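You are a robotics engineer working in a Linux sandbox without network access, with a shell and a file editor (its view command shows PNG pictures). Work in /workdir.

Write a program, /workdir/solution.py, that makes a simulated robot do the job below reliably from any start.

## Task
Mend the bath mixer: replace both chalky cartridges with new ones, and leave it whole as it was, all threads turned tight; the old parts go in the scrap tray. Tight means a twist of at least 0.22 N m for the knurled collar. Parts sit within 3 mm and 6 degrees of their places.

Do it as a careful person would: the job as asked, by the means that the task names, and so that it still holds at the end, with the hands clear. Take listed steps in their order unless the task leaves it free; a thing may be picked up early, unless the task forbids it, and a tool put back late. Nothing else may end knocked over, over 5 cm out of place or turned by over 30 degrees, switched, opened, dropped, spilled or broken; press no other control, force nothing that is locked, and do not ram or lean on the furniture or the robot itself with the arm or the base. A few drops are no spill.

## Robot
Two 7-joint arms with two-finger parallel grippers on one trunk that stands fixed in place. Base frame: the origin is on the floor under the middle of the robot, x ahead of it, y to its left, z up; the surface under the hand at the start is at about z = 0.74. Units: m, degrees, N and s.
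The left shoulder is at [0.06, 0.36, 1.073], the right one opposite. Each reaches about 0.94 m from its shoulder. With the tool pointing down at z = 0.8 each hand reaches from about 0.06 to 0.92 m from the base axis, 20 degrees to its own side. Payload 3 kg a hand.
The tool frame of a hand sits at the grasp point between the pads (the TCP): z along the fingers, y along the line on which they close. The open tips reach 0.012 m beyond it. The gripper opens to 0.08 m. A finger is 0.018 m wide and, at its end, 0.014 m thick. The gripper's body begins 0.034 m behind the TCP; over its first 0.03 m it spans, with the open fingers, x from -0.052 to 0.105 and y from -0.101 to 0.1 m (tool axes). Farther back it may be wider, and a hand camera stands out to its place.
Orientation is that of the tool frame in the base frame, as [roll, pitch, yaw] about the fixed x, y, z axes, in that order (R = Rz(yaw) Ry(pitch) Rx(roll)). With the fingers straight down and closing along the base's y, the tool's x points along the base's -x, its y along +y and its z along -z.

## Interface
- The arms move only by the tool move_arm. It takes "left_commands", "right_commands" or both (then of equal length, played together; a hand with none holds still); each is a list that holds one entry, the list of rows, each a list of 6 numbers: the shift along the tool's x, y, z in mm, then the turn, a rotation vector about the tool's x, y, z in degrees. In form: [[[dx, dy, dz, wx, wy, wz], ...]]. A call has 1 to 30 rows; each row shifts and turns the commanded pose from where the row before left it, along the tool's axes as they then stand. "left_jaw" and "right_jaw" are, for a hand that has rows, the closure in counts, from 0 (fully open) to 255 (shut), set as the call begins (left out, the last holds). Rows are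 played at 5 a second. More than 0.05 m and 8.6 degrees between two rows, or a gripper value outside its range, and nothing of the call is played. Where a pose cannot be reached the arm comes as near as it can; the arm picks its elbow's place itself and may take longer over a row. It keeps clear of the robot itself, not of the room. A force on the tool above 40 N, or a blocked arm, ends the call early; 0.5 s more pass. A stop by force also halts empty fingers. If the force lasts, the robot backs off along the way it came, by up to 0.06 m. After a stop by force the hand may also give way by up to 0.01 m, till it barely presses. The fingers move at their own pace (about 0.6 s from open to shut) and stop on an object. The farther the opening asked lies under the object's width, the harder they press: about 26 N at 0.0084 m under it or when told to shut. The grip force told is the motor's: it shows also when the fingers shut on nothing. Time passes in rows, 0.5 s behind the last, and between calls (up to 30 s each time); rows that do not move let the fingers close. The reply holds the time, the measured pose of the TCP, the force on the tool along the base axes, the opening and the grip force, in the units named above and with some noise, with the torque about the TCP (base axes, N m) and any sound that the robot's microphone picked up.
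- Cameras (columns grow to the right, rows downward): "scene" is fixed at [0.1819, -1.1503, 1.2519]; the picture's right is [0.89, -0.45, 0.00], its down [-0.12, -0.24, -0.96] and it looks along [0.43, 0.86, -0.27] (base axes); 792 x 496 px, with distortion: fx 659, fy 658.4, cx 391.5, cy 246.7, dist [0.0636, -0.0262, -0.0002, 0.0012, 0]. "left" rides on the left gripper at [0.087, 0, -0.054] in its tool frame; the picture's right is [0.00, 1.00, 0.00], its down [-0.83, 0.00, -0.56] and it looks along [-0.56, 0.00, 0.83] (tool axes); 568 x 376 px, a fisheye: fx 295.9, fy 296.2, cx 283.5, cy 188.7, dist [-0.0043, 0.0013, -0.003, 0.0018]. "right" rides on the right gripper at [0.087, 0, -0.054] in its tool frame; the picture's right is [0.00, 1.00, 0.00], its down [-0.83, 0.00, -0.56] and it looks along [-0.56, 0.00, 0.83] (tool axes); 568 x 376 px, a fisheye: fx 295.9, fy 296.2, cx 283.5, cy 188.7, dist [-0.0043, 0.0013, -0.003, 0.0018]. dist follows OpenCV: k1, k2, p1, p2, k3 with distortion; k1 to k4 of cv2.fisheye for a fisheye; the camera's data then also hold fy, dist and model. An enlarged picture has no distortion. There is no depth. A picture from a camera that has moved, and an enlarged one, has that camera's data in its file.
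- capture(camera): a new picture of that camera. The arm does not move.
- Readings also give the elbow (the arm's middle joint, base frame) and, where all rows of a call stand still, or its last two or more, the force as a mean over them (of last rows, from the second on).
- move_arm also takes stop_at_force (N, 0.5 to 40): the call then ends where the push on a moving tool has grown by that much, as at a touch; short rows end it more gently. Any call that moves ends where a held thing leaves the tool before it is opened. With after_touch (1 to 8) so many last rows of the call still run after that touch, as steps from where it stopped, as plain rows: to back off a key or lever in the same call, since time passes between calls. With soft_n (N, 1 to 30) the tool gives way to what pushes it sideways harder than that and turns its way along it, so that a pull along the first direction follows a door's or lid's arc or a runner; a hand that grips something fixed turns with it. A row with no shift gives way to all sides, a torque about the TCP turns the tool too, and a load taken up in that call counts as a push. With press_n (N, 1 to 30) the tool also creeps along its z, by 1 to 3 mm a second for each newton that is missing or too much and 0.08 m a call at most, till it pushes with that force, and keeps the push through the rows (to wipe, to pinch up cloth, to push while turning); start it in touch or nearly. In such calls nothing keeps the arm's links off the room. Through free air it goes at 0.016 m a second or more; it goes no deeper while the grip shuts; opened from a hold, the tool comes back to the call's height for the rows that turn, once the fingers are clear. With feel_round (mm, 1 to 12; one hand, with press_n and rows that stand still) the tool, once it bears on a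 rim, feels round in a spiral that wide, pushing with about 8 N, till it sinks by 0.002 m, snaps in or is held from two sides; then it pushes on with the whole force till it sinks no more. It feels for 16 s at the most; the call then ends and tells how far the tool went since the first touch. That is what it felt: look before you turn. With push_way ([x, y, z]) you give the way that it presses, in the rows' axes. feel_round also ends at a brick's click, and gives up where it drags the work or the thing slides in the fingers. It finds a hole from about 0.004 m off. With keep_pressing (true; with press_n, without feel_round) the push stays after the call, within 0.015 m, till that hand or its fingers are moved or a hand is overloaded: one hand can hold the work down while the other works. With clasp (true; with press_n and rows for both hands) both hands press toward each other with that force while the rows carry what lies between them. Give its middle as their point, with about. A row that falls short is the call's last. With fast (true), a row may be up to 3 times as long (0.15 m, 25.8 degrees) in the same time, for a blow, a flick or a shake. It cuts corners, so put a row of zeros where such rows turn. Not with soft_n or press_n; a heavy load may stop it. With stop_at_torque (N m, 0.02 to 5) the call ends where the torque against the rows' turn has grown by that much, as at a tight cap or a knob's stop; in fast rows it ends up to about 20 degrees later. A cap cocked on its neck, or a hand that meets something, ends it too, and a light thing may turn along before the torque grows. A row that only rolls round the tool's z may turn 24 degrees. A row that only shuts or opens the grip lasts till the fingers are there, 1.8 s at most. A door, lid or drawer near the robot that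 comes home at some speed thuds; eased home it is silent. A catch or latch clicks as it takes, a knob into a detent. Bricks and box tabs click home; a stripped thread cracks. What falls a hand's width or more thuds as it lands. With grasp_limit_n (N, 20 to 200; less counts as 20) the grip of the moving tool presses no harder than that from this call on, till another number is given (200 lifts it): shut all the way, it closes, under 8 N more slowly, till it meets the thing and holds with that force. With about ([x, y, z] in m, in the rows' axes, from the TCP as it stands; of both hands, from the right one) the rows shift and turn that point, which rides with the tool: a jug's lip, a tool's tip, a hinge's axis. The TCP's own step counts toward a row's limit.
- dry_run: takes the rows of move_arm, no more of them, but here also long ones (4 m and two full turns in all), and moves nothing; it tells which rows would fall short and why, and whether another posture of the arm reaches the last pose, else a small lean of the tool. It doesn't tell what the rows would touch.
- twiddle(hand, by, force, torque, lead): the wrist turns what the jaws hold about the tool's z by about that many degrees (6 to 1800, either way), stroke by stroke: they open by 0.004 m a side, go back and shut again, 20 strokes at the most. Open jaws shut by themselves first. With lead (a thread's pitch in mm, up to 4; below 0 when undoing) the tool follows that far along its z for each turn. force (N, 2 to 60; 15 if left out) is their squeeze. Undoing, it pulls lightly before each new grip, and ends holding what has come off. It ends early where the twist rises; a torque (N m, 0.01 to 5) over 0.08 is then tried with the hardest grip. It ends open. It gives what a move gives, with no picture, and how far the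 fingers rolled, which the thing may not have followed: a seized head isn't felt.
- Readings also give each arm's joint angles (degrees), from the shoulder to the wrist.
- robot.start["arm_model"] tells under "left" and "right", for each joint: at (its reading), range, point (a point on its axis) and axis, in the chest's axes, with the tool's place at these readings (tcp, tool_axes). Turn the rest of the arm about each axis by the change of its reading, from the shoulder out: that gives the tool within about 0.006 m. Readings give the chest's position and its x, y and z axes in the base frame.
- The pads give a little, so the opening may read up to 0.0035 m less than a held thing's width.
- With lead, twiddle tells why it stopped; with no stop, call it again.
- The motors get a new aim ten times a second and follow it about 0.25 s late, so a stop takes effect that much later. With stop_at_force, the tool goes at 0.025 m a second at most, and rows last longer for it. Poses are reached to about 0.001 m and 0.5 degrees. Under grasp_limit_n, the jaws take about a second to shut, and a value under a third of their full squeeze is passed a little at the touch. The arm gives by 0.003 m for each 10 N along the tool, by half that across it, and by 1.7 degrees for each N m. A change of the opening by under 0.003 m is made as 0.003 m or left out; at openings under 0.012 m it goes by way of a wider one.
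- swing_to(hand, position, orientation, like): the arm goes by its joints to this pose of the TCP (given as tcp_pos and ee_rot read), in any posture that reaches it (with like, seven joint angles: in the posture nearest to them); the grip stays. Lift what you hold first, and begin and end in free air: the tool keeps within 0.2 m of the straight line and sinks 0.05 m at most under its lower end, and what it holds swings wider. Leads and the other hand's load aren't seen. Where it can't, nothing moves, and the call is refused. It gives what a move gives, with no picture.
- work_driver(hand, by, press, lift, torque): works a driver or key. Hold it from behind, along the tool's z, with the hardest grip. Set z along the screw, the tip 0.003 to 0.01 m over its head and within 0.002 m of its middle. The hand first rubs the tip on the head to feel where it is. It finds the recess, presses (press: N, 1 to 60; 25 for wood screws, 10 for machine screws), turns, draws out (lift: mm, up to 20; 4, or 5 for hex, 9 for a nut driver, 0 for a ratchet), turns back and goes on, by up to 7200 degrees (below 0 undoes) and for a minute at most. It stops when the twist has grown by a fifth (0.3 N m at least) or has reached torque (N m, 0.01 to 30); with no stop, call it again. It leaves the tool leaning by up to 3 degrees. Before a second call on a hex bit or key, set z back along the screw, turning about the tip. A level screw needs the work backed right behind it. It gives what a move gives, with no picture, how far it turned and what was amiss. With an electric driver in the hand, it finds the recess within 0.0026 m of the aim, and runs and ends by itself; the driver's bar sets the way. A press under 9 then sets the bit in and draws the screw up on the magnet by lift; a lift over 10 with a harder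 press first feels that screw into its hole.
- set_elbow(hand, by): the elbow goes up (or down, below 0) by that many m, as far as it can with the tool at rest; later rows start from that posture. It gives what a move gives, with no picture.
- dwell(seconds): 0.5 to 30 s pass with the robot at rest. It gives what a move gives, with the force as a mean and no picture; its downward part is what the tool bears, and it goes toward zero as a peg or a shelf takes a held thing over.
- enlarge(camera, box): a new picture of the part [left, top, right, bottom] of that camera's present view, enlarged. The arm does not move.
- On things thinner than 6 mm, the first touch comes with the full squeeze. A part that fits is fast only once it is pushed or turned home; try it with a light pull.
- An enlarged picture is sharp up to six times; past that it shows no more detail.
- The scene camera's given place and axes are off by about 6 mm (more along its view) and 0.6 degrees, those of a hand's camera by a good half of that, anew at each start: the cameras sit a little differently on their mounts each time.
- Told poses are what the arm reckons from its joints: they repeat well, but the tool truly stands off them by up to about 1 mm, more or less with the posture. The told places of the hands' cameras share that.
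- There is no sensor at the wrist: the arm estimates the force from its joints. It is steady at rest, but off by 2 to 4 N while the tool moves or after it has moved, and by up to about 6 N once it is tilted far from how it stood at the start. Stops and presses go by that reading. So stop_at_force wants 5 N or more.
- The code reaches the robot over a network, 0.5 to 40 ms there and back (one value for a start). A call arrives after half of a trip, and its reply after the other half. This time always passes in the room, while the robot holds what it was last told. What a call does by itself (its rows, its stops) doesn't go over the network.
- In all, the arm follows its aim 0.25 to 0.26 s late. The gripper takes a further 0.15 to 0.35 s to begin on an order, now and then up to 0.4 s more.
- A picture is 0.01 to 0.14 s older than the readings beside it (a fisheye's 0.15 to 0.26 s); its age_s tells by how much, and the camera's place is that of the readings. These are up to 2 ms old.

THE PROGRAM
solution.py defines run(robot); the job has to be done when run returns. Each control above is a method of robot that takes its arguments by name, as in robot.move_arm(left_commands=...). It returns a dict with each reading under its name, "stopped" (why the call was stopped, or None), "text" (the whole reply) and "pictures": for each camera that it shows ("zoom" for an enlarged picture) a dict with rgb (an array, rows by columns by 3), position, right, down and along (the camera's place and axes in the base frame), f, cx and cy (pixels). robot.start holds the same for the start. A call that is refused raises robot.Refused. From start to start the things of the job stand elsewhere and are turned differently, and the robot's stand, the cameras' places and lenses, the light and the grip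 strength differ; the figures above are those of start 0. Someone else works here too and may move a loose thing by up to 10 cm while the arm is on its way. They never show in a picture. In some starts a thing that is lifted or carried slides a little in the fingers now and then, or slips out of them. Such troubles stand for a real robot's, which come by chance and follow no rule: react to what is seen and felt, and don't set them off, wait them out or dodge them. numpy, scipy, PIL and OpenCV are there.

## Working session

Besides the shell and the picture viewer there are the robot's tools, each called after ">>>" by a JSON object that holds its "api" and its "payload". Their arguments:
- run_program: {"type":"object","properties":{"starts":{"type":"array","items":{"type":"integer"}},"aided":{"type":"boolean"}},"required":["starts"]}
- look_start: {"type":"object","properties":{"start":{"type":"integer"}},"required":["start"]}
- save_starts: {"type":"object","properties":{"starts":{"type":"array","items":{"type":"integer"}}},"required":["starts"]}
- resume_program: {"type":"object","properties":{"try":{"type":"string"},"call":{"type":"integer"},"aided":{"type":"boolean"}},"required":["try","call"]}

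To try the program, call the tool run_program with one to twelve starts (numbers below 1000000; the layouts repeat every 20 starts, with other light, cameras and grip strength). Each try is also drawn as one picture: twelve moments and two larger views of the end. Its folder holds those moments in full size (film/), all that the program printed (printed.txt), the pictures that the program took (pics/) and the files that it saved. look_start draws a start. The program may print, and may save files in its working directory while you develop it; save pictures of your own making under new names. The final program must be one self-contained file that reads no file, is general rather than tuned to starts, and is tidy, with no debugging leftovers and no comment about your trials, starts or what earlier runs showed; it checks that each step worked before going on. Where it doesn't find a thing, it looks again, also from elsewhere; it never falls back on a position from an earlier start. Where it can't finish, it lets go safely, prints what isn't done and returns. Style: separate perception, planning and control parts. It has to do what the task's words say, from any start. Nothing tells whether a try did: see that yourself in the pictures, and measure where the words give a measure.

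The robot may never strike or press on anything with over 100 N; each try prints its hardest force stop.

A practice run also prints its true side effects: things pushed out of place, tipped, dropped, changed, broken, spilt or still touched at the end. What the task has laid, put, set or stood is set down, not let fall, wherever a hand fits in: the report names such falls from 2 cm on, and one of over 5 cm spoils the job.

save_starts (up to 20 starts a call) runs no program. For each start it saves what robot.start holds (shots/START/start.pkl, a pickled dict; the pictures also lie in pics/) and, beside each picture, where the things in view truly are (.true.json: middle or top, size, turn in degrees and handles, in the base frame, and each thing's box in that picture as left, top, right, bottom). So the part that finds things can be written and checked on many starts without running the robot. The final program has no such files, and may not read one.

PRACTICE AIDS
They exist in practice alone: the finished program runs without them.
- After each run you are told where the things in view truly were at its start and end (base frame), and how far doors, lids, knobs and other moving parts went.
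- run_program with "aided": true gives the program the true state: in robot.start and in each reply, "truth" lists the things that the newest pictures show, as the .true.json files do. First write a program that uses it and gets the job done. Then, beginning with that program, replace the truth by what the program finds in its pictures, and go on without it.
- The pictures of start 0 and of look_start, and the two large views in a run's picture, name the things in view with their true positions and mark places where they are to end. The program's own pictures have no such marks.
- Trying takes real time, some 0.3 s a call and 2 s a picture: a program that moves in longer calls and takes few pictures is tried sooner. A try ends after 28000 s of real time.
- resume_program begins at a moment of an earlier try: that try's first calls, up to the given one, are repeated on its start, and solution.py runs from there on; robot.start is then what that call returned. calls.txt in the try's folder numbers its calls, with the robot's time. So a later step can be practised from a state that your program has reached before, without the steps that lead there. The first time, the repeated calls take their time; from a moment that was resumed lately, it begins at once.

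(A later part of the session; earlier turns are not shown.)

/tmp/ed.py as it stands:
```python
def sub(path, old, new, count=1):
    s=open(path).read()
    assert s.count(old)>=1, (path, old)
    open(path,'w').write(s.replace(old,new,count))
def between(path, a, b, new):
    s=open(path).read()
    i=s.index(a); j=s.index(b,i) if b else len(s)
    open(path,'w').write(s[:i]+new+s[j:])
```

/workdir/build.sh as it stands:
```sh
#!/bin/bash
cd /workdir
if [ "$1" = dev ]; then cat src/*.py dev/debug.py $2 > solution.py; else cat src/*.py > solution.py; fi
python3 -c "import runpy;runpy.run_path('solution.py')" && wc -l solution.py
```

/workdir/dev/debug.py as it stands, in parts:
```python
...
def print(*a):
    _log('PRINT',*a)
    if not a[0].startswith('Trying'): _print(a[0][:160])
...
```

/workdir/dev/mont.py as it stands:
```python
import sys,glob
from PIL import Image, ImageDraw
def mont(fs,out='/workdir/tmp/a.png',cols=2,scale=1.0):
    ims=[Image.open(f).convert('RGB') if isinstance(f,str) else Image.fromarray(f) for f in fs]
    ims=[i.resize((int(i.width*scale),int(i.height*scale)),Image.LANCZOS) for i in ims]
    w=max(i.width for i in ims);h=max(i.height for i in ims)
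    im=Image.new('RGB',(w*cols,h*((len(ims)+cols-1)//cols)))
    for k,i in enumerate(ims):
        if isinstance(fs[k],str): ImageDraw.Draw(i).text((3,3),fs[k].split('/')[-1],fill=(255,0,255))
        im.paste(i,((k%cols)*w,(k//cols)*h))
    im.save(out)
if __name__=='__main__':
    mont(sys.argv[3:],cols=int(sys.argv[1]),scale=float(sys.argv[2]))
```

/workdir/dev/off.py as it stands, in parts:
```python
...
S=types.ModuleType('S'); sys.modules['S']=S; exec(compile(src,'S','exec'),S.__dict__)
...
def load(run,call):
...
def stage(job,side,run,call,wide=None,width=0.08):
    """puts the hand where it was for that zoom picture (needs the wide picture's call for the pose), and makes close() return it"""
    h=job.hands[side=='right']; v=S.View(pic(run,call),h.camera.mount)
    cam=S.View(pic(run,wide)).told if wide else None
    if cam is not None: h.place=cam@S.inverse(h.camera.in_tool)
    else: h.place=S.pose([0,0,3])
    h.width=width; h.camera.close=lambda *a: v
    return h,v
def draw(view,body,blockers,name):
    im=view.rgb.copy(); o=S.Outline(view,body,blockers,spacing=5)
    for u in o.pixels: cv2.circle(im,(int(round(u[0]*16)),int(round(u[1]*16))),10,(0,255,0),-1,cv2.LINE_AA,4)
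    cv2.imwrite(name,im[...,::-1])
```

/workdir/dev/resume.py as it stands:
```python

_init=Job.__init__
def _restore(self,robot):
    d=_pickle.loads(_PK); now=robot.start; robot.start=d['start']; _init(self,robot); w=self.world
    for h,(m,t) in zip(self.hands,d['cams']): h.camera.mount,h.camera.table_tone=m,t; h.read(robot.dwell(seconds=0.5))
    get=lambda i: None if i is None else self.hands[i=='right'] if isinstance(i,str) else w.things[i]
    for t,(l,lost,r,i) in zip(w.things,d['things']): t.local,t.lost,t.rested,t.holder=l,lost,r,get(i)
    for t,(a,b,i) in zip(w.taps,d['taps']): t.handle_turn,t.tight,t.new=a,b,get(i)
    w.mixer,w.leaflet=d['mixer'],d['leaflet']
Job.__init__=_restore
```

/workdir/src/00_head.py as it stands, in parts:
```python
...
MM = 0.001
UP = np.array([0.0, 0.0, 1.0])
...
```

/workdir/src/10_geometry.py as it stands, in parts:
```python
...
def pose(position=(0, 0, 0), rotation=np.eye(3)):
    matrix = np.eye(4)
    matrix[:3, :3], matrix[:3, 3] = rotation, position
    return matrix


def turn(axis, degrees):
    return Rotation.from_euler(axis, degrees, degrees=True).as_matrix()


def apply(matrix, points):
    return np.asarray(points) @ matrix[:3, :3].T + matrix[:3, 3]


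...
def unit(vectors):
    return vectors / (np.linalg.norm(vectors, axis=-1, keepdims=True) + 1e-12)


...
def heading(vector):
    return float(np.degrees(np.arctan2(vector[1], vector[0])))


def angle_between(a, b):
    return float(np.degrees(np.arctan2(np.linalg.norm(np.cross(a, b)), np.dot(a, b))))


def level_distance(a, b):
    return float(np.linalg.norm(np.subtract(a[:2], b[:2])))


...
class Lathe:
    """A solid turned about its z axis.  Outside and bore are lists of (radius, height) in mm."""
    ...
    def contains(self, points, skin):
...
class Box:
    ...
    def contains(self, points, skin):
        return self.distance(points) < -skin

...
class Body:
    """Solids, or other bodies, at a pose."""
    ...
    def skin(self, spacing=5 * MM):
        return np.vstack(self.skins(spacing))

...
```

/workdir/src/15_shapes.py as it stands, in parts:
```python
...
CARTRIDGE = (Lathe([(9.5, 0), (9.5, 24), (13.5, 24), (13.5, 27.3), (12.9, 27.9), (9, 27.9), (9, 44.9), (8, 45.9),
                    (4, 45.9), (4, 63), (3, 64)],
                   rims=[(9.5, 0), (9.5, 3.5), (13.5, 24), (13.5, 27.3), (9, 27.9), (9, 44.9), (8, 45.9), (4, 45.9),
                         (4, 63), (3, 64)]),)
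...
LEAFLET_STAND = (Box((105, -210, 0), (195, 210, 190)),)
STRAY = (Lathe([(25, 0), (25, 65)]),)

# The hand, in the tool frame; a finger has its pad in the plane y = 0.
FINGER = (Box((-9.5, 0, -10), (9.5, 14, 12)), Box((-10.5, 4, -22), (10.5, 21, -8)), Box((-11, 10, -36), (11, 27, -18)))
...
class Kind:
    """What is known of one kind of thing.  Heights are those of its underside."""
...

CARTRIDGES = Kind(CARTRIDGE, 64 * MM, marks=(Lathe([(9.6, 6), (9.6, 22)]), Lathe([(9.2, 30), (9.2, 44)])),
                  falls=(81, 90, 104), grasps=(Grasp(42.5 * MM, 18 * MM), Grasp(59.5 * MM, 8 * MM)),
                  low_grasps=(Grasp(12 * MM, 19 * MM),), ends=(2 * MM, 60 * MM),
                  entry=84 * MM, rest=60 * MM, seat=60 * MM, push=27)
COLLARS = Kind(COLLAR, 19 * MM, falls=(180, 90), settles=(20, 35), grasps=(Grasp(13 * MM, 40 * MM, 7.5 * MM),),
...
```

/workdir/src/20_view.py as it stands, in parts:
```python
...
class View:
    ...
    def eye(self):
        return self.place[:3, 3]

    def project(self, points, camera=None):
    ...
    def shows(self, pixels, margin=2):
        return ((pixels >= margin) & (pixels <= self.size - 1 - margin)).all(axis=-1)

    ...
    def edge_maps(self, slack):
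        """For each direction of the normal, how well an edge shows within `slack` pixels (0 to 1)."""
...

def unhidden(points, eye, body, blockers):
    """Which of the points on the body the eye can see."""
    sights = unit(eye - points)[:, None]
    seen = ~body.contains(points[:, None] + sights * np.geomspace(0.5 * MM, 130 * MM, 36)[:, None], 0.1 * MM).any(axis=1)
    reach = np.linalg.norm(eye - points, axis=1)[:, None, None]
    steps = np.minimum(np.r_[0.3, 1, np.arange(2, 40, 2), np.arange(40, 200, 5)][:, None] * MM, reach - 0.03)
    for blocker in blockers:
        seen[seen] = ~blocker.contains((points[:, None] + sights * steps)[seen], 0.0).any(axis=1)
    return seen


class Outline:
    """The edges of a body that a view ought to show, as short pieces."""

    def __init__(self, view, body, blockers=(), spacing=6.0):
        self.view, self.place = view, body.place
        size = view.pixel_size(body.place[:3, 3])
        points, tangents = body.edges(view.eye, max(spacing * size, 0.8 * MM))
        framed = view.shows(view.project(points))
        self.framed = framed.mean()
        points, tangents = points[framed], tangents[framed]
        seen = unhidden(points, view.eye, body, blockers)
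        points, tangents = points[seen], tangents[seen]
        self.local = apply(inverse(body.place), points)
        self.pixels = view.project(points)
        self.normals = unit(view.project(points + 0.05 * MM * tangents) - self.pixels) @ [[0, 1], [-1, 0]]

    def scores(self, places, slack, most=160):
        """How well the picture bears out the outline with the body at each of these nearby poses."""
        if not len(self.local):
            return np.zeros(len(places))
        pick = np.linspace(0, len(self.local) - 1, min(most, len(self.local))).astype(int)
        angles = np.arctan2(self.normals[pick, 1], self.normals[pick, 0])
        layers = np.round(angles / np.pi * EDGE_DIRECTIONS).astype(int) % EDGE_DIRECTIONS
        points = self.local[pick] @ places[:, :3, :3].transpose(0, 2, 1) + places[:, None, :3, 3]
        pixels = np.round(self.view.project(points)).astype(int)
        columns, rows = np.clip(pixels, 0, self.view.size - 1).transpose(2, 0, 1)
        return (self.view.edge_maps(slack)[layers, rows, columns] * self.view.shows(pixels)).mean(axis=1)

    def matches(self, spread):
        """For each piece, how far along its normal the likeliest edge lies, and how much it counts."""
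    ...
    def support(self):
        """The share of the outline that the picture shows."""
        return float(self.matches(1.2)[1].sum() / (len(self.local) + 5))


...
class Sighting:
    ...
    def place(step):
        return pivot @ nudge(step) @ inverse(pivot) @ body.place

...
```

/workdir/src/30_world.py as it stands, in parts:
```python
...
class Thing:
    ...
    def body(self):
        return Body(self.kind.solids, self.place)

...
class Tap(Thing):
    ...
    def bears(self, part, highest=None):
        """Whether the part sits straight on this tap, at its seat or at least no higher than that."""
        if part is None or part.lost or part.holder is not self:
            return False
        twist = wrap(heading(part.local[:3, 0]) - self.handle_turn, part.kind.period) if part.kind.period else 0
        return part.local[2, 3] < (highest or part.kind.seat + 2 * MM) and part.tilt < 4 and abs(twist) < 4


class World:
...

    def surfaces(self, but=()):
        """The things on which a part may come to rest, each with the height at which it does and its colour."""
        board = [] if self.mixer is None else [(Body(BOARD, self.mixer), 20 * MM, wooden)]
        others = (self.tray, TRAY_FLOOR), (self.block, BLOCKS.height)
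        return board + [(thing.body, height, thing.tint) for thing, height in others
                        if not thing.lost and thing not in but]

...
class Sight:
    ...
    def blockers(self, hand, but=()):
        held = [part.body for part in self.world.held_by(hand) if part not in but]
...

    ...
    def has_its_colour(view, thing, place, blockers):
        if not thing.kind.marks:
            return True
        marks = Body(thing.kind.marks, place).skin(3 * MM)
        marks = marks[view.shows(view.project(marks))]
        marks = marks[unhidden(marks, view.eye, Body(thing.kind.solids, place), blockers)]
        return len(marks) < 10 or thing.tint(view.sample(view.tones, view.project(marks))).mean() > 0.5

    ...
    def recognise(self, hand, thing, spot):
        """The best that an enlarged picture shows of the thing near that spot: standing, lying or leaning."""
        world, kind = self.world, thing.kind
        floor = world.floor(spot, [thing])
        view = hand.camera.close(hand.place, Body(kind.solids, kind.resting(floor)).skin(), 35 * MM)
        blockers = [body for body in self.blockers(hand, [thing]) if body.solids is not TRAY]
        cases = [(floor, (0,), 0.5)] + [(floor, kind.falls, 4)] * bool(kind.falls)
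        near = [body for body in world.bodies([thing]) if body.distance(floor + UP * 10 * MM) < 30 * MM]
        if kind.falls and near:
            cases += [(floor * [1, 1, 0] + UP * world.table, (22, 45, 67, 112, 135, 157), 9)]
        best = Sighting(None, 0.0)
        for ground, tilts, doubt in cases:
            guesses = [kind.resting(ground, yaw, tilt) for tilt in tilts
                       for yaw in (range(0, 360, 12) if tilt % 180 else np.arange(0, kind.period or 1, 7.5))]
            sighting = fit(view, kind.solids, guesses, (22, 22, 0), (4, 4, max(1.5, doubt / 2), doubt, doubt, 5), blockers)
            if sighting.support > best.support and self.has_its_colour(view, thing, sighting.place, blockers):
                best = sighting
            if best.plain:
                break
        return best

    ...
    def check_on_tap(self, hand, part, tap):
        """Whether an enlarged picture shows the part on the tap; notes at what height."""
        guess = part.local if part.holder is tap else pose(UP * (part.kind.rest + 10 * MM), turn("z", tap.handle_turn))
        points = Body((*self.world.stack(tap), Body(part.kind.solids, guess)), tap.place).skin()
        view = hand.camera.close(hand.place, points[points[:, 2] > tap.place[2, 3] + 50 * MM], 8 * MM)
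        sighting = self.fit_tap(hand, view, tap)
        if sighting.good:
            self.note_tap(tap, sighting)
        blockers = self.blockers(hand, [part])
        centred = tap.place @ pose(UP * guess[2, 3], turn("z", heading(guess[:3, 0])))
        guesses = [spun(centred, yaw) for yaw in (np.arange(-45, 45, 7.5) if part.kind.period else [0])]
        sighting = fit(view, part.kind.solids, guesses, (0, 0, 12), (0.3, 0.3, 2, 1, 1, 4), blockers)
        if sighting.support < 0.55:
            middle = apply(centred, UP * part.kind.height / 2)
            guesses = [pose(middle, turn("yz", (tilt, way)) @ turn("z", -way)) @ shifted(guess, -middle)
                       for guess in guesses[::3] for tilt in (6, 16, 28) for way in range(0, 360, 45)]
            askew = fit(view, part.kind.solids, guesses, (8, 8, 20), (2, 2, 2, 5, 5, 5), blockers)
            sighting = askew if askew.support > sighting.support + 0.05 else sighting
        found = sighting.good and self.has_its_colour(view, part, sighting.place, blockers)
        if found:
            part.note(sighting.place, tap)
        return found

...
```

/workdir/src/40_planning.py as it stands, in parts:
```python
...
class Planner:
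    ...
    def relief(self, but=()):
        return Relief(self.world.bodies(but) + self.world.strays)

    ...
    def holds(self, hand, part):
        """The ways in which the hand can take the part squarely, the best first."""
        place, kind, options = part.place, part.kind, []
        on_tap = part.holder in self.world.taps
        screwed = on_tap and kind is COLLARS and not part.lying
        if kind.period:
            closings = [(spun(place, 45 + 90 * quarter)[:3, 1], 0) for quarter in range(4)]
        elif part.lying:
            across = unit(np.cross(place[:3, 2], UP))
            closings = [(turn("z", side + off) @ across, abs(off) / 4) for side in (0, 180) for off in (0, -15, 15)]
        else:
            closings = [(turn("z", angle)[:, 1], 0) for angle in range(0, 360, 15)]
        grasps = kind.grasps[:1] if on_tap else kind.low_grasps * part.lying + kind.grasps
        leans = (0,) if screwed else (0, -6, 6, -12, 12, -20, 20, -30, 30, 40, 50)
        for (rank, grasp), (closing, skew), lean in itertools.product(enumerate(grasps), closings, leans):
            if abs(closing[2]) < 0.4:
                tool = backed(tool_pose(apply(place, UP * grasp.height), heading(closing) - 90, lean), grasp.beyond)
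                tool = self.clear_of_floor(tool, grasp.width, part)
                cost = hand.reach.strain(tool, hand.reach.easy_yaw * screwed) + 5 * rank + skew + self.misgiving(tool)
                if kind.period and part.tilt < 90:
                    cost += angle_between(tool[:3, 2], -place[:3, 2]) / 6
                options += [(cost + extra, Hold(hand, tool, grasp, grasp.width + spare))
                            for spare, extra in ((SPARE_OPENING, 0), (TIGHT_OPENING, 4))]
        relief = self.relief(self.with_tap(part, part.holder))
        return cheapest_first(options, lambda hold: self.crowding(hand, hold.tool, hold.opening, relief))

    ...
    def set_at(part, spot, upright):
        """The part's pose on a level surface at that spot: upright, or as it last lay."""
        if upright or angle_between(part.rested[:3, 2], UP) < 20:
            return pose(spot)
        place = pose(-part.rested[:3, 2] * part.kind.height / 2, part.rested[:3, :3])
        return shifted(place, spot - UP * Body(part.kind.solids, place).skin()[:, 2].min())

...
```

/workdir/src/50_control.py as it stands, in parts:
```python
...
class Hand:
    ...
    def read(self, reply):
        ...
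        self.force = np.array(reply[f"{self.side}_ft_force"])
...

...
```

```bash
cd /workdir && grep -n "\.framed" src/*.py; cat > /tmp/e3.py <<'E'
import sys; sys.path.insert(0,'/tmp')
from ed import *
J,C,W,P,V,H=[f'/workdir/src/{n}.py' for n in('60_job','50_control','30_world','40_planning','20_view','15_shapes')]
sub(H,'''CARTRIDGES = Kind(CARTRIDGE, 64 * MM, marks=(Lathe([(9.6, 6), (9.6, 22)]), Lathe([(9.2, 30), (9.2, 44)])),
''','''CARTRIDGES = Kind(CARTRIDGE, 64 * MM,
                  marks=(Lathe([(9.6, 6), (9.6, 22)]), Lathe([(12.5, 28.1), (10, 28.1)]),
                         Lathe([(9.2, 30), (9.2, 44)]), Lathe([(7.5, 46.1), (5, 46.1)])),
''')
sub(W,"view.project(marks))).mean() > 0.5","view.project(marks))).mean() > 0.4")
between(V,'def unhidden(','class Outline','''def facing(points, eye, body):
    """Which of the points on the body the body itself does not hide from the eye."""
    steps = np.geomspace(0.5 * MM, 130 * MM, 36)[:, None]
    return ~body.contains(points[:, None] + unit(eye - points)[:, None] * steps, 0.1 * MM).any(axis=1)


def unhidden(points, eye, blockers):
    """Which of the points none of the blockers hides from the eye."""
    reach = np.linalg.norm(eye - points, axis=1)[:, None, None]
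    steps = np.minimum(np.r_[0.3, 1, np.arange(2, 40, 2), np.arange(40, 200, 5)][:, None] * MM, reach - 0.03)
    sights, seen = points[:, None] + unit(eye - points)[:, None] * steps, np.ones(len(points), bool)
    for blocker in blockers:
        seen[seen] = ~blocker.contains(sights[seen], 0.0).any(axis=1)
    return seen


''')
sub(V,'''        framed = view.shows(view.project(points))
        self.framed = framed.mean()
        points, tangents = points[framed], tangents[framed]
        seen = unhidden(points, view.eye, body, blockers)
        points, tangents = points[seen], tangents[seen]
''','''        shown = view.shows(view.project(points))
        shown[shown] = facing(points[shown], view.eye, body)
        seen = unhidden(points[shown], view.eye, blockers)
        points, tangents = points[shown][seen], tangents[shown][seen]
        self.weight = min(1.0, seen.sum() / (0.35 * len(seen) + 1))    # little can be told from a mostly hidden body
''')
sub(V,"        return (self.view.edge_maps(slack)[layers, rows, columns] * self.view.shows(pixels)).mean(axis=1)",
"        return self.weight * (self.view.edge_maps(slack)[layers, rows, columns] * self.view.shows(pixels)).mean(axis=1)")
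sub(V,"float(self.matches(1.2)[1].sum() / (len(self.local) + 5))","float(self.weight * self.matches(1.2)[1].sum() / (len(self.local) + 5))")
sub(W,'''        marks = marks[unhidden(marks, view.eye, Body(thing.kind.solids, place), blockers)]
''','''        marks = marks[facing(marks, view.eye, Body(thing.kind.solids, place)) & unhidden(marks, view.eye, blockers)]
''')
sub(W,'''            if sighting.support > best.support and self.has_its_colour(view, thing, sighting.place, blockers):
''','''            skin = Body(kind.solids, sighting.place).skin()
            has_room = sum(body.contains(skin, 2 * MM).mean() for body in blockers) < 0.1
            if sighting.support > best.support and has_room and self.has_its_colour(view, thing, sighting.place, blockers):
''')
sub(W,"tap.place[2, 3] + 50 * MM], 8 * MM)","tap.place[2, 3] + 50 * MM], (30 if part.lost else 8) * MM)")
between(W,'            middle = apply(centred, UP * part.kind.height / 2)','            askew = fit','''            tilts = [turn("z", way) @ turn("y", tilt) @ turn("z", -way) for tilt in (6, 16, 26, 36, 46)
                     for way in np.linspace(0, 360, int(4 + 10 * tilt * part.kind.height), endpoint=False)]
            guesses = [pose(guess[:3, 3], tilt @ guess[:3, :3]) for guess in guesses[::3] for tilt in tilts]
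''')
sub(W,"(highest or part.kind.seat + 2 * MM)","(highest or part.kind.seat + 3 * MM)")
sub(W,'''    def surfaces(self''','''    def hazards(self):
        """Room to keep out of: round things that are not made out, and over a tap on which a lost part may hang."""
        lost = [part for part in self.parts if part.lost and part.local is not None]
        return self.strays + [Body(PERCH, tap.place) for tap in self.taps
                              if any(level_distance(part.middle, tap.middle) < 0.05 for part in lost)]

    def surfaces(self''')
sub(H,"STRAY = (Lathe([(25, 0), (25, 65)]),)\n","STRAY = (Lathe([(25, 0), (25, 65)]),)\nPERCH = (Lathe([(20, 84), (55, 130), (25, 152)]),)\n")
s=open(P).read().replace("self.world.strays","self.world.hazards()"); open(P,'w').write(s)
sub(P,"if kind.period and part.tilt < 90:","if part.lying and part.tilt < 70:")
sub(P,"angle_between(part.rested[:3, 2], UP) < 20","angle_between(part.rested[:3, 2], UP) < 50")
E
python3 /tmp/e3.py && ./build.sh && cat > /tmp/t3.py <<'E'
import sys,time; sys.path.insert(0,'/workdir/dev')
from off import *
run='029_start4'
fs=[]
for call in (282,286,646,650,1599,1603):
    job=load(run,275); h,v=stage(job,'right',run,call)
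    tap=job.world.taps[1]; t=time.time()
    ok=job.sight.check_on_tap(h,tap.old,tap)
    print(call,ok,tap.old.place[:3,3],tap.old.tilt,S.heading(tap.old.place[:3,2]),S.Outline(v,tap.old.body,job.sight.blockers(h,[tap.old])).support(),time.time()-t)
    draw(v,tap.old.body,job.sight.blockers(h,[tap.old]),f'/workdir/tmp/o{call}.jpg')
E
python3 /tmp/t3.py && python3 dev/mont.py 3 0.7 tmp/o282.jpg tmp/o286.jpg tmp/o646.jpg tmp/o650.jpg tmp/o1599.jpg tmp/o1603.jpg
```

```text
src/20_view.py:147:        self.framed = framed.mean()
2145 solution.py
282 False [ 0.7304 -0.005   0.8378] 0.3754498727375335 168.3035141767592 0.0261510570957597 6.070488214492798
286 True [ 0.7261 -0.0047  0.8226] 42.74301586398291 -0.46356677636119564 0.6478085344525658 5.933807611465454
646 False [ 0.7304 -0.005   0.8378] 0.3754498727375335 168.3035141767592 0.021844533281171478 5.800942420959473
650 True [ 0.7265 -0.0048  0.8227] 43.41291391580164 0.13541972304450528 0.6391065400456624 6.303791761398315
1599 False [ 0.7304 -0.005   0.8378] 0.3754498727375335 168.3035141767592 0.03576462780519332 6.299969434738159
1603 True [ 0.7261 -0.0047  0.8228] 44.10769827694912 2.045050911182285 0.6310109595872319 6.246723175048828
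```

View /workdir/tmp/a.png

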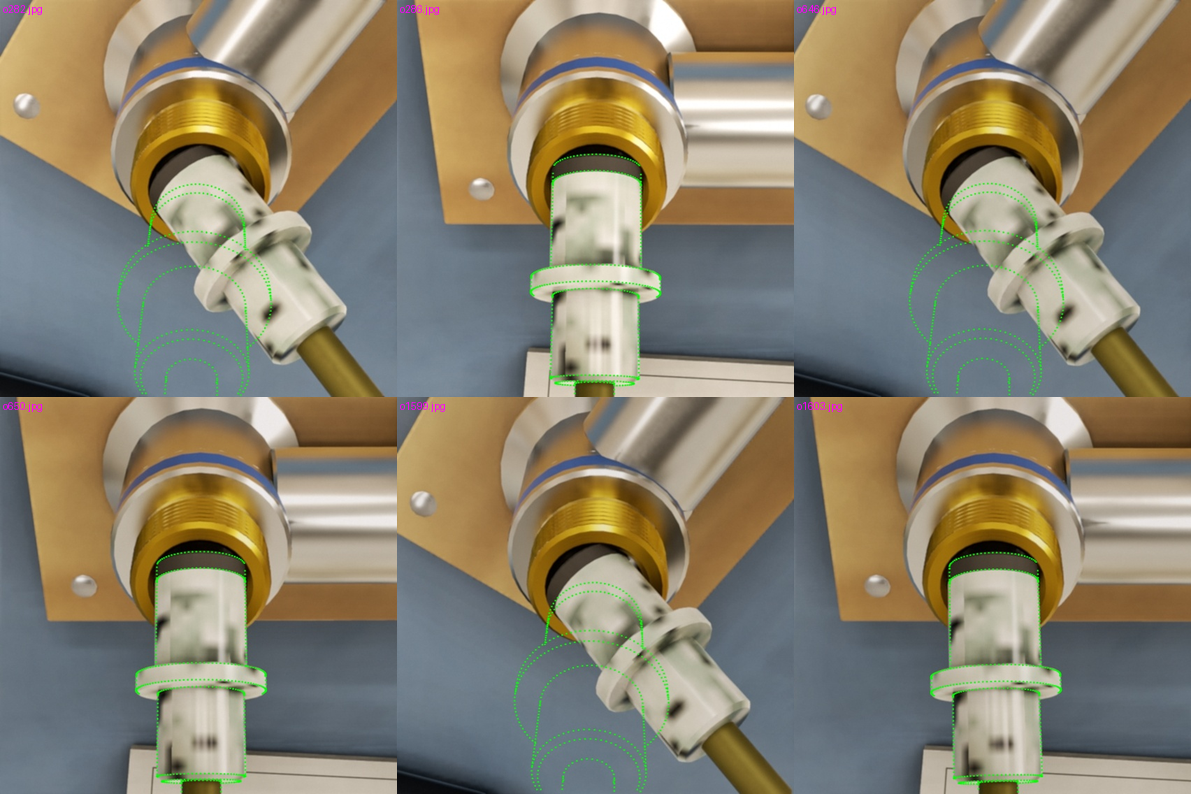

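```bash
cd /workdir && ls && wc -l src/*.py && cat build.sh && cat dev/mkresume.sh && ls runs | tail -20
```

```text
build.sh
dev
exp
pics
runs
shots
solution.py
src
src_bak_020
src_bak_023
src_bak_026
start0
tmp
    27 src/00_head.py
   210 src/10_geometry.py
   101 src/15_shapes.py
   256 src/20_view.py
   470 src/30_world.py
   396 src/40_planning.py
   131 src/50_control.py
   554 src/60_job.py
  2145 total
#!/bin/bash
cd /workdir
if [ "$1" = dev ]; then cat src/*.py dev/debug.py $2 > solution.py; else cat src/*.py > solution.py; fi
python3 -c "import runpy;runpy.run_path('solution.py')" && wc -l solution.py
#!/bin/bash
# usage: mkresume.sh RUN CALL [extra.py]
cd /workdir
python3 -c "print('\\n_PK='+repr(open('runs/$1/state%04d.pkl'%$2,'rb').read()))" > tmp/pk.py
cat src/*.py dev/debug.py tmp/pk.py dev/resume.py $3 > solution.py
python3 -c "import runpy;runpy.run_path('solution.py')" && echo ok
023_start13
023_start14
023_start4
023_start5
024_start14
025_start14
026_start1
026_start12
026_start13
026_start14
026_start15
026_start18
027_start13
028_start13
029_start14
029_start16
029_start19
029_start2
029_start4
029_start5
```

```bash
cd /workdir && cat src/00_head.py src/10_geometry.py src/15_shapes.py
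```

```text
"""Mend the bath mixer: swap both chalky cartridges for new ones.

Each hand serves the tap on its own side.  It takes off the handle and the collar and parks them on
the table, pulls the old cartridge for the scrap tray, and builds the tap up again round a new one.
What one hand cannot reach, the other passes to it by way of the table.

The file has five parts: geometry, perception, planning, control and the job itself.
Lengths are in metres unless a name or a comment says mm; angles are in degrees.
"""
import contextlib
import functools
import heapq
import itertools
from dataclasses import dataclass

import cv2
import numpy as np
from scipy.optimize import least_squares
from scipy.spatial.transform import Rotation

MM = 0.001
UP = np.array([0.0, 0.0, 1.0])


class Trouble(Exception):
    """A step did not work out."""


# ======================================================================================================
# Geometry: poses, solids, and the shapes of the things
# ======================================================================================================

def pose(position=(0, 0, 0), rotation=np.eye(3)):
    matrix = np.eye(4)
    matrix[:3, :3], matrix[:3, 3] = rotation, position
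    return matrix


def turn(axis, degrees):
    return Rotation.from_euler(axis, degrees, degrees=True).as_matrix()


def apply(matrix, points):
    return np.asarray(points) @ matrix[:3, :3].T + matrix[:3, 3]


def inverse(matrix):
    return pose(-matrix[:3, :3].T @ matrix[:3, 3], matrix[:3, :3].T)


def shifted(matrix, offset):
    return pose(matrix[:3, 3] + offset, matrix[:3, :3])


def lifted(matrix, height):
    return shifted(matrix, UP * height)


def spun(matrix, degrees):
    """The pose turned about its own z axis."""
    return matrix @ pose(rotation=turn("z", degrees))


def swivelled(matrix, point, degrees, axis=UP):
    """The pose turned about a line through a point."""
    return pose(point, Rotation.from_rotvec(axis * degrees, degrees=True).as_matrix()) @ shifted(matrix, -point)


def backed(tool, distance):
    """The pose drawn back along its own z axis."""
    return tool @ pose(-UP * distance)


def turn_onto(start, end):
    """The least turn that takes one direction into another."""
    return Rotation.align_vectors([end], [start])[0].as_matrix()


def nudge(step):
    """A small motion, given as three shifts in mm and a rotation vector."""
    return pose(np.asarray(step[:3]) * MM, Rotation.from_rotvec(step[3:], degrees=True).as_matrix())


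def unit(vectors):
    return vectors / (np.linalg.norm(vectors, axis=-1, keepdims=True) + 1e-12)


def wrap(degrees, period=360.0):
    return (degrees + period / 2) % period - period / 2


def heading(vector):
    return float(np.degrees(np.arctan2(vector[1], vector[0])))


def angle_between(a, b):
    return float(np.degrees(np.arctan2(np.linalg.norm(np.cross(a, b)), np.dot(a, b))))


def level_distance(a, b):
    return float(np.linalg.norm(np.subtract(a[:2], b[:2])))


def lattice(*axes):
    return np.stack(np.meshgrid(*axes, indexing="ij"), -1).reshape(-1, len(axes))


class Lathe:
    """A solid turned about its z axis.  Outside and bore are lists of (radius, height) in mm."""

    def __init__(self, outside, bore=(), place=np.eye(4), rims=None, flanks=True):
        self.outside = np.array(outside, float) * MM
        self.bore = np.array(bore, float).reshape(-1, 2) * MM
        self.place, self.flanks = place, flanks
        self.rims = np.vstack([self.outside, self.bore]) if rims is None else np.reshape(rims, (-1, 2)) * MM

    @staticmethod
    def _radius_at(profile, height):
        rising = profile[:, 1] + 1e-7 * np.arange(len(profile))
        return np.interp(height, rising, profile[:, 0], left=-1.0, right=-1.0)

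    def contains(self, points, skin):
        local = apply(inverse(self.place), points)
        radius, height = np.hypot(local[..., 0], local[..., 1]), local[..., 2]
        inside = np.ones(radius.shape, bool)
        for level in (height - skin, height + skin):
            inside &= radius < self._radius_at(self.outside, level) - skin
            if len(self.bore):
                inside &= radius > self._radius_at(self.bore, level) + skin
        return inside

    def distance(self, points):
        """Distance to the stack of cylinders that encloses the solid."""
        local = apply(inverse(self.place), points)
        radius, height = np.hypot(local[..., 0], local[..., 1]), local[..., 2]
        nearest = np.full(radius.shape, np.inf)
        for (r0, h0), (r1, h1) in zip(self.outside, self.outside[1:]):
            if h1 > h0:
                across, along = radius - max(r0, r1), np.maximum(h0 - height, height - h1)
                outside = np.hypot(np.maximum(across, 0), np.maximum(along, 0))
                nearest = np.minimum(nearest, outside + np.minimum(np.maximum(across, along), 0))
        return nearest

    def edges(self, eye, spacing):
        """Points and tangents along the rims, and along the flanks as seen from the eye."""
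        points, tangents = [np.zeros((0, 3))], [np.zeros((0, 3))]
        for radius, height in self.rims:
            angles = np.linspace(0, 2 * np.pi, max(8, int(2 * np.pi * radius / spacing)), endpoint=False)
            points.append(np.c_[radius * np.cos(angles), radius * np.sin(angles), np.full(len(angles), height)])
            tangents.append(np.c_[-np.sin(angles), np.cos(angles), np.zeros(len(angles))])
        eye = apply(inverse(self.place), eye)
        for (r0, h0), (r1, h1) in zip(self.outside, self.outside[1:]):
            if not self.flanks or h1 - h0 < 2 * MM:
                continue
            grazing = (r0 + (r1 - r0) / (h1 - h0) * (eye[2] - h0)) / (np.hypot(eye[0], eye[1]) + 1e-9)
            if abs(grazing) >= 1:
                continue
            count = max(1, int((h1 - h0) / spacing))
            share = ((np.arange(count) + 0.5) / count)[:, None]
            for side in (1, -1):
                angle = np.arctan2(eye[1], eye[0]) + side * np.arccos(grazing)
                low, high = (np.array([r * np.cos(angle), r * np.sin(angle), h]) for r, h in ((r0, h0), (r1, h1)))
                points.append(low + share * (high - low))
                tangents.append(np.tile(unit(high - low), (count, 1)))
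        return apply(self.place, np.vstack(points)), np.vstack(tangents) @ self.place[:3, :3].T

    @functools.cache
    def skins(self, spacing):
        """Points on the outside, in one array for each solid."""
        rings = []
        for start, end in zip(self.outside, self.outside[1:]):
            for radius, height in np.linspace(start, end, 2 + int(np.linalg.norm(end - start) / spacing)):
                angles = np.linspace(0, 2 * np.pi, max(8, int(2 * np.pi * radius / spacing)), endpoint=False)
                rings.append(np.c_[radius * np.cos(angles), radius * np.sin(angles), np.full(len(angles), height)])
        return [apply(self.place, np.unique(np.vstack(rings), axis=0))]


class Box:
    """A box between two corners, given in mm, with its upright edges rounded by `corner` mm."""

    def __init__(self, low, high, place=np.eye(4), corner=0.0):
        low, high = np.array(low) * MM, np.array(high) * MM
        self.half, self.corner = (high - low) / 2, corner * MM
        self.place = place @ pose((low + high) / 2)

    def distance(self, points):
        gap = np.abs(apply(inverse(self.place), points)) - self.half + [self.corner, self.corner, 0]
        across = (np.hypot(np.maximum(gap[..., 0], 0), np.maximum(gap[..., 1], 0))
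                  + np.minimum(np.maximum(gap[..., 0], gap[..., 1]), 0) - self.corner)
        along = gap[..., 2]
        return np.hypot(np.maximum(across, 0), np.maximum(along, 0)) + np.minimum(np.maximum(across, along), 0)

    def contains(self, points, skin):
        return self.distance(points) < -skin

    def edges(self, eye, spacing):
        """Points and tangents along the straight edges of the top and the bottom."""
        points, tangents = [], []
        for along, side, level in itertools.product((0, 1), (-1, 1), (-1, 1)):
            length = self.half[along] - self.corner
            line = np.tile(self.half * [side, side, level], (max(2, int(2 * length / spacing)), 1))
            line[:, along] = np.linspace(-length, length, len(line) + 2)[1:-1]
            points.append(line)
            tangents.append(np.tile(np.eye(3)[along], (len(line), 1)))
        return apply(self.place, np.vstack(points)), np.vstack(tangents) @ self.place[:3, :3].T

    @functools.cache
    def skins(self, spacing):
        grid = lattice(*(np.linspace(-half, half, 2 + int(2 * half / spacing)) for half in self.half))
        return [apply(self.place, grid[np.isclose(np.abs(grid), self.half).any(axis=1)])]


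@dataclass
class Body:
    """Solids, or other bodies, at a pose."""
    solids: tuple
    place: np.ndarray

    def contains(self, points, skin):
        local = apply(inverse(self.place), points)
        return np.any([solid.contains(local, skin) for solid in self.solids], axis=0)

    def distance(self, points):
        local = apply(inverse(self.place), points)
        return np.min([solid.distance(local) for solid in self.solids], axis=0)

    def skins(self, spacing):
        return [apply(self.place, skin) for solid in self.solids for skin in solid.skins(spacing)]

    def skin(self, spacing=5 * MM):
        return np.vstack(self.skins(spacing))

    def edges(self, eye, spacing):
        found = [solid.edges(apply(inverse(self.place), eye), spacing) for solid in self.solids]
        points, tangents = (np.vstack(part) for part in zip(*found))
        return apply(self.place, points), tangents @ self.place[:3, :3].T



def rod(start, end, radius):
    """A round bar between two points, all in mm."""
    along = np.subtract(end, start)
    place = pose(np.array(start) * MM, turn_onto(UP, along))
    return Lathe([(radius, 0), (radius, np.linalg.norm(along))], place=place, rims=[])


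# The loose parts have their origin in the middle of their underside.
CARTRIDGE = (Lathe([(9.5, 0), (9.5, 24), (13.5, 24), (13.5, 27.3), (12.9, 27.9), (9, 27.9), (9, 44.9), (8, 45.9),
                    (4, 45.9), (4, 63), (3, 64)],
                   rims=[(9.5, 0), (9.5, 3.5), (13.5, 24), (13.5, 27.3), (9, 27.9), (9, 44.9), (8, 45.9), (4, 45.9),
                         (4, 63), (3, 64)]),)
COLLAR = (Lathe([(19.35, 0), (20.1, 0.75), (20.1, 18), (19.1, 19)],
                [(16.7, 0), (15.5, 1.25), (15.5, 16), (10.6, 16), (9.4, 17.2), (9.4, 18.5), (9.9, 19)],
                rims=[(19.35, 0), (16.7, 0), (15.5, 1.25), (20.1, 0.75), (10.6, 16), (9.4, 17.2), (20.1, 18),
                      (19.1, 19), (9.9, 19)]),)
HANDLE = (Lathe([(12.5, 0), (12.5, 28.4), (11, 29.9), (11, 32), (9, 33)],
                rims=[(5.65, 0), (12.5, 0), (12.5, 28.4), (11, 29.9), (9, 33)]),
          *(Lathe([(4.5, 11), (6.25, 26.4), (3.6, 28.5)], rims=[(3.6, 28.5)],
                  place=pose(UP * 21.9 * MM, turn("z", angle) @ turn("y", 90))) for angle in (0, 90, 180, 270)))

# The fixtures have their origin on the table.  The mixer's y axis points to the hot tap, its spout along -x.
PILLAR = (Lathe([(28.2, 20), (21.1, 26.1), (21.1, 67.6), (20.1, 68.6), (15.15, 68.6), (15.15, 82.9), (14.1, 84)],
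                [(10.2, 60), (10.2, 82.75), (11.45, 84)],
                rims=[(28.2, 20), (21.1, 26.1), (21.2, 59.25), (21.2, 65.25), (20.1, 68.6), (15.15, 82.9), (14.1, 84),
                      (10.2, 82.75), (11.45, 84)]),)
BOARD = (Box((-50, -128, 0), (50, 128, 20)),)
PIPES = (rod((0, -56, 47), (0, 56, 47), 17), rod((-12, 0, 52), (-78, 0, 68), 10.5),
         rod((-76, 0, 69), (-102, 0, 60), 10.5), rod((-100, 0, 64), (-107, 0, 35), 10.5))
TAP_SPACING = 0.150
TRAY = (Box((-60, -65, 0), (60, 65, 25), corner=12),)
TRAY_FLOOR = 4 * MM
HOLLOW_TRAY = (Box((-60, -65, 0), (60, 65, 4)),
               *(Box((-60, y - 2, 0), (60, y + 2, 25)) for y in (-63, 63)),
               *(Box((x - 2, -65, 0), (x + 2, 65, 25)) for x in (-58, 58)))
BLOCK = (Box((-55, -25, 0), (55, 25, 18)),)
LEAFLET = (Box((0, -210, -1), (298, 210, 0), place=pose(rotation=turn("y", -63))),)
LEAFLET_STAND = (Box((105, -210, 0), (195, 210, 190)),)
STRAY = (Lathe([(25, 0), (25, 65)]),)
PERCH = (Lathe([(20, 84), (55, 130), (25, 152)]),)

# The hand, in the tool frame; a finger has its pad in the plane y = 0.
FINGER = (Box((-9.5, 0, -10), (9.5, 14, 12)), Box((-10.5, 4, -22), (10.5, 21, -8)), Box((-11, 10, -36), (11, 27, -18)))
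PALM = (Box((-21, -102, -58), (21, 102, -34)),)
WRIST = (Box((-26, -103, -72), (26, 103, -56)), Box((-33, -103, -135), (33, 103, -70)),
         Box((-53, -15, -78), (-20, 15, -45)), Box((77, -14, -85), (105, 14, -51)),
         rod((25, 0, -100), (88, 0, -68), 8), rod((0, 0, -100), (0, 0, -320), 55))
JOINT = (Lathe([(0, -75), (38, -65), (65, -38), (75, 0)]),)    # the lower half of a ball round the wrist's middle


def jaws(opening):
    return (*PALM, *(Body(FINGER, spun(np.eye(4), side) @ pose((0, opening / 2, 0))) for side in (0, 180)))


@dataclass(frozen=True)
class Grasp:
    height: float          # of the point on the part's axis that comes between the pads
    width: float           # of the part there
    beyond: float = 0.0    # how far beyond the TCP that point lies


@dataclass(frozen=True, eq=False)
class Kind:
    """What is known of one kind of thing.  Heights are those of its underside."""
    solids: tuple
    height: float
    period: float = 0.0    # it looks the same again after this turn about its axis; 0 if it is round
    marks: tuple = ()      # solids whose outside shows its colour
    falls: tuple = ()      # the tilts at which it may come to lie
    settles: tuple = ()    # tilts from which it surely sinks upright by itself
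    grasps: tuple = ()     # the first is the one to fit it by
    low_grasps: tuple = () # further ones, for when it lies
    ends: tuple = ()       # the heights near its ends at which the fingers still get a hold of it
    entry: float = 0.0     # the height on a tap at which a narrow fit begins,
    rest: float = 0.0      # the one down to which it is pushed,
    seat: float = 0.0      # and the one at which it belongs
    push: float = 0.0      # in N

    def resting(self, position, yaw=0.0, tilt=0.0):
        """Its pose with its middle straight over that point of a level surface, on which it rests."""
        rotation = turn("z", yaw) @ turn("y", tilt) @ turn("z", self.period / 2 if tilt else 0)
        lowest = Body(self.solids, pose(rotation=rotation)).skin()[:, 2].min()
        return pose(position - rotation[:, 2] * [1, 1, 0] * self.height / 2 - UP * lowest, rotation)


CARTRIDGES = Kind(CARTRIDGE, 64 * MM,
                  marks=(Lathe([(9.6, 6), (9.6, 22)]), Lathe([(12.5, 28.1), (10, 28.1)]),
                         Lathe([(9.2, 30), (9.2, 44)]), Lathe([(7.5, 46.1), (5, 46.1)])),
                  falls=(81, 90, 104), grasps=(Grasp(42.5 * MM, 18 * MM), Grasp(59.5 * MM, 8 * MM)),
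                  low_grasps=(Grasp(12 * MM, 19 * MM),), ends=(2 * MM, 60 * MM),
                  entry=84 * MM, rest=60 * MM, seat=60 * MM, push=27)
COLLARS = Kind(COLLAR, 19 * MM, falls=(180, 90), settles=(20, 35), grasps=(Grasp(13 * MM, 40 * MM, 7.5 * MM),),
               entry=90 * MM, rest=77.5 * MM, seat=71.5 * MM, push=7)
HANDLES = Kind(HANDLE, 33 * MM, period=90, marks=(Lathe([(2, 33.2), (7, 33.2)]),),
               falls=(180, 59, 155), settles=(15,), grasps=(Grasp(20 * MM, 31 * MM),),
               entry=124 * MM, rest=106 * MM, seat=106 * MM, push=18)
PILLARS = Kind(PILLAR, 84 * MM)
TRAYS = Kind(TRAY, 25 * MM, period=180, marks=(Box((-40, -40, 25.2), (40, 40, 25.4)),))
BLOCKS = Kind(BLOCK, 18 * MM, period=180, marks=(Box((-50, -20, 18.2), (50, 20, 18.4)),))
```

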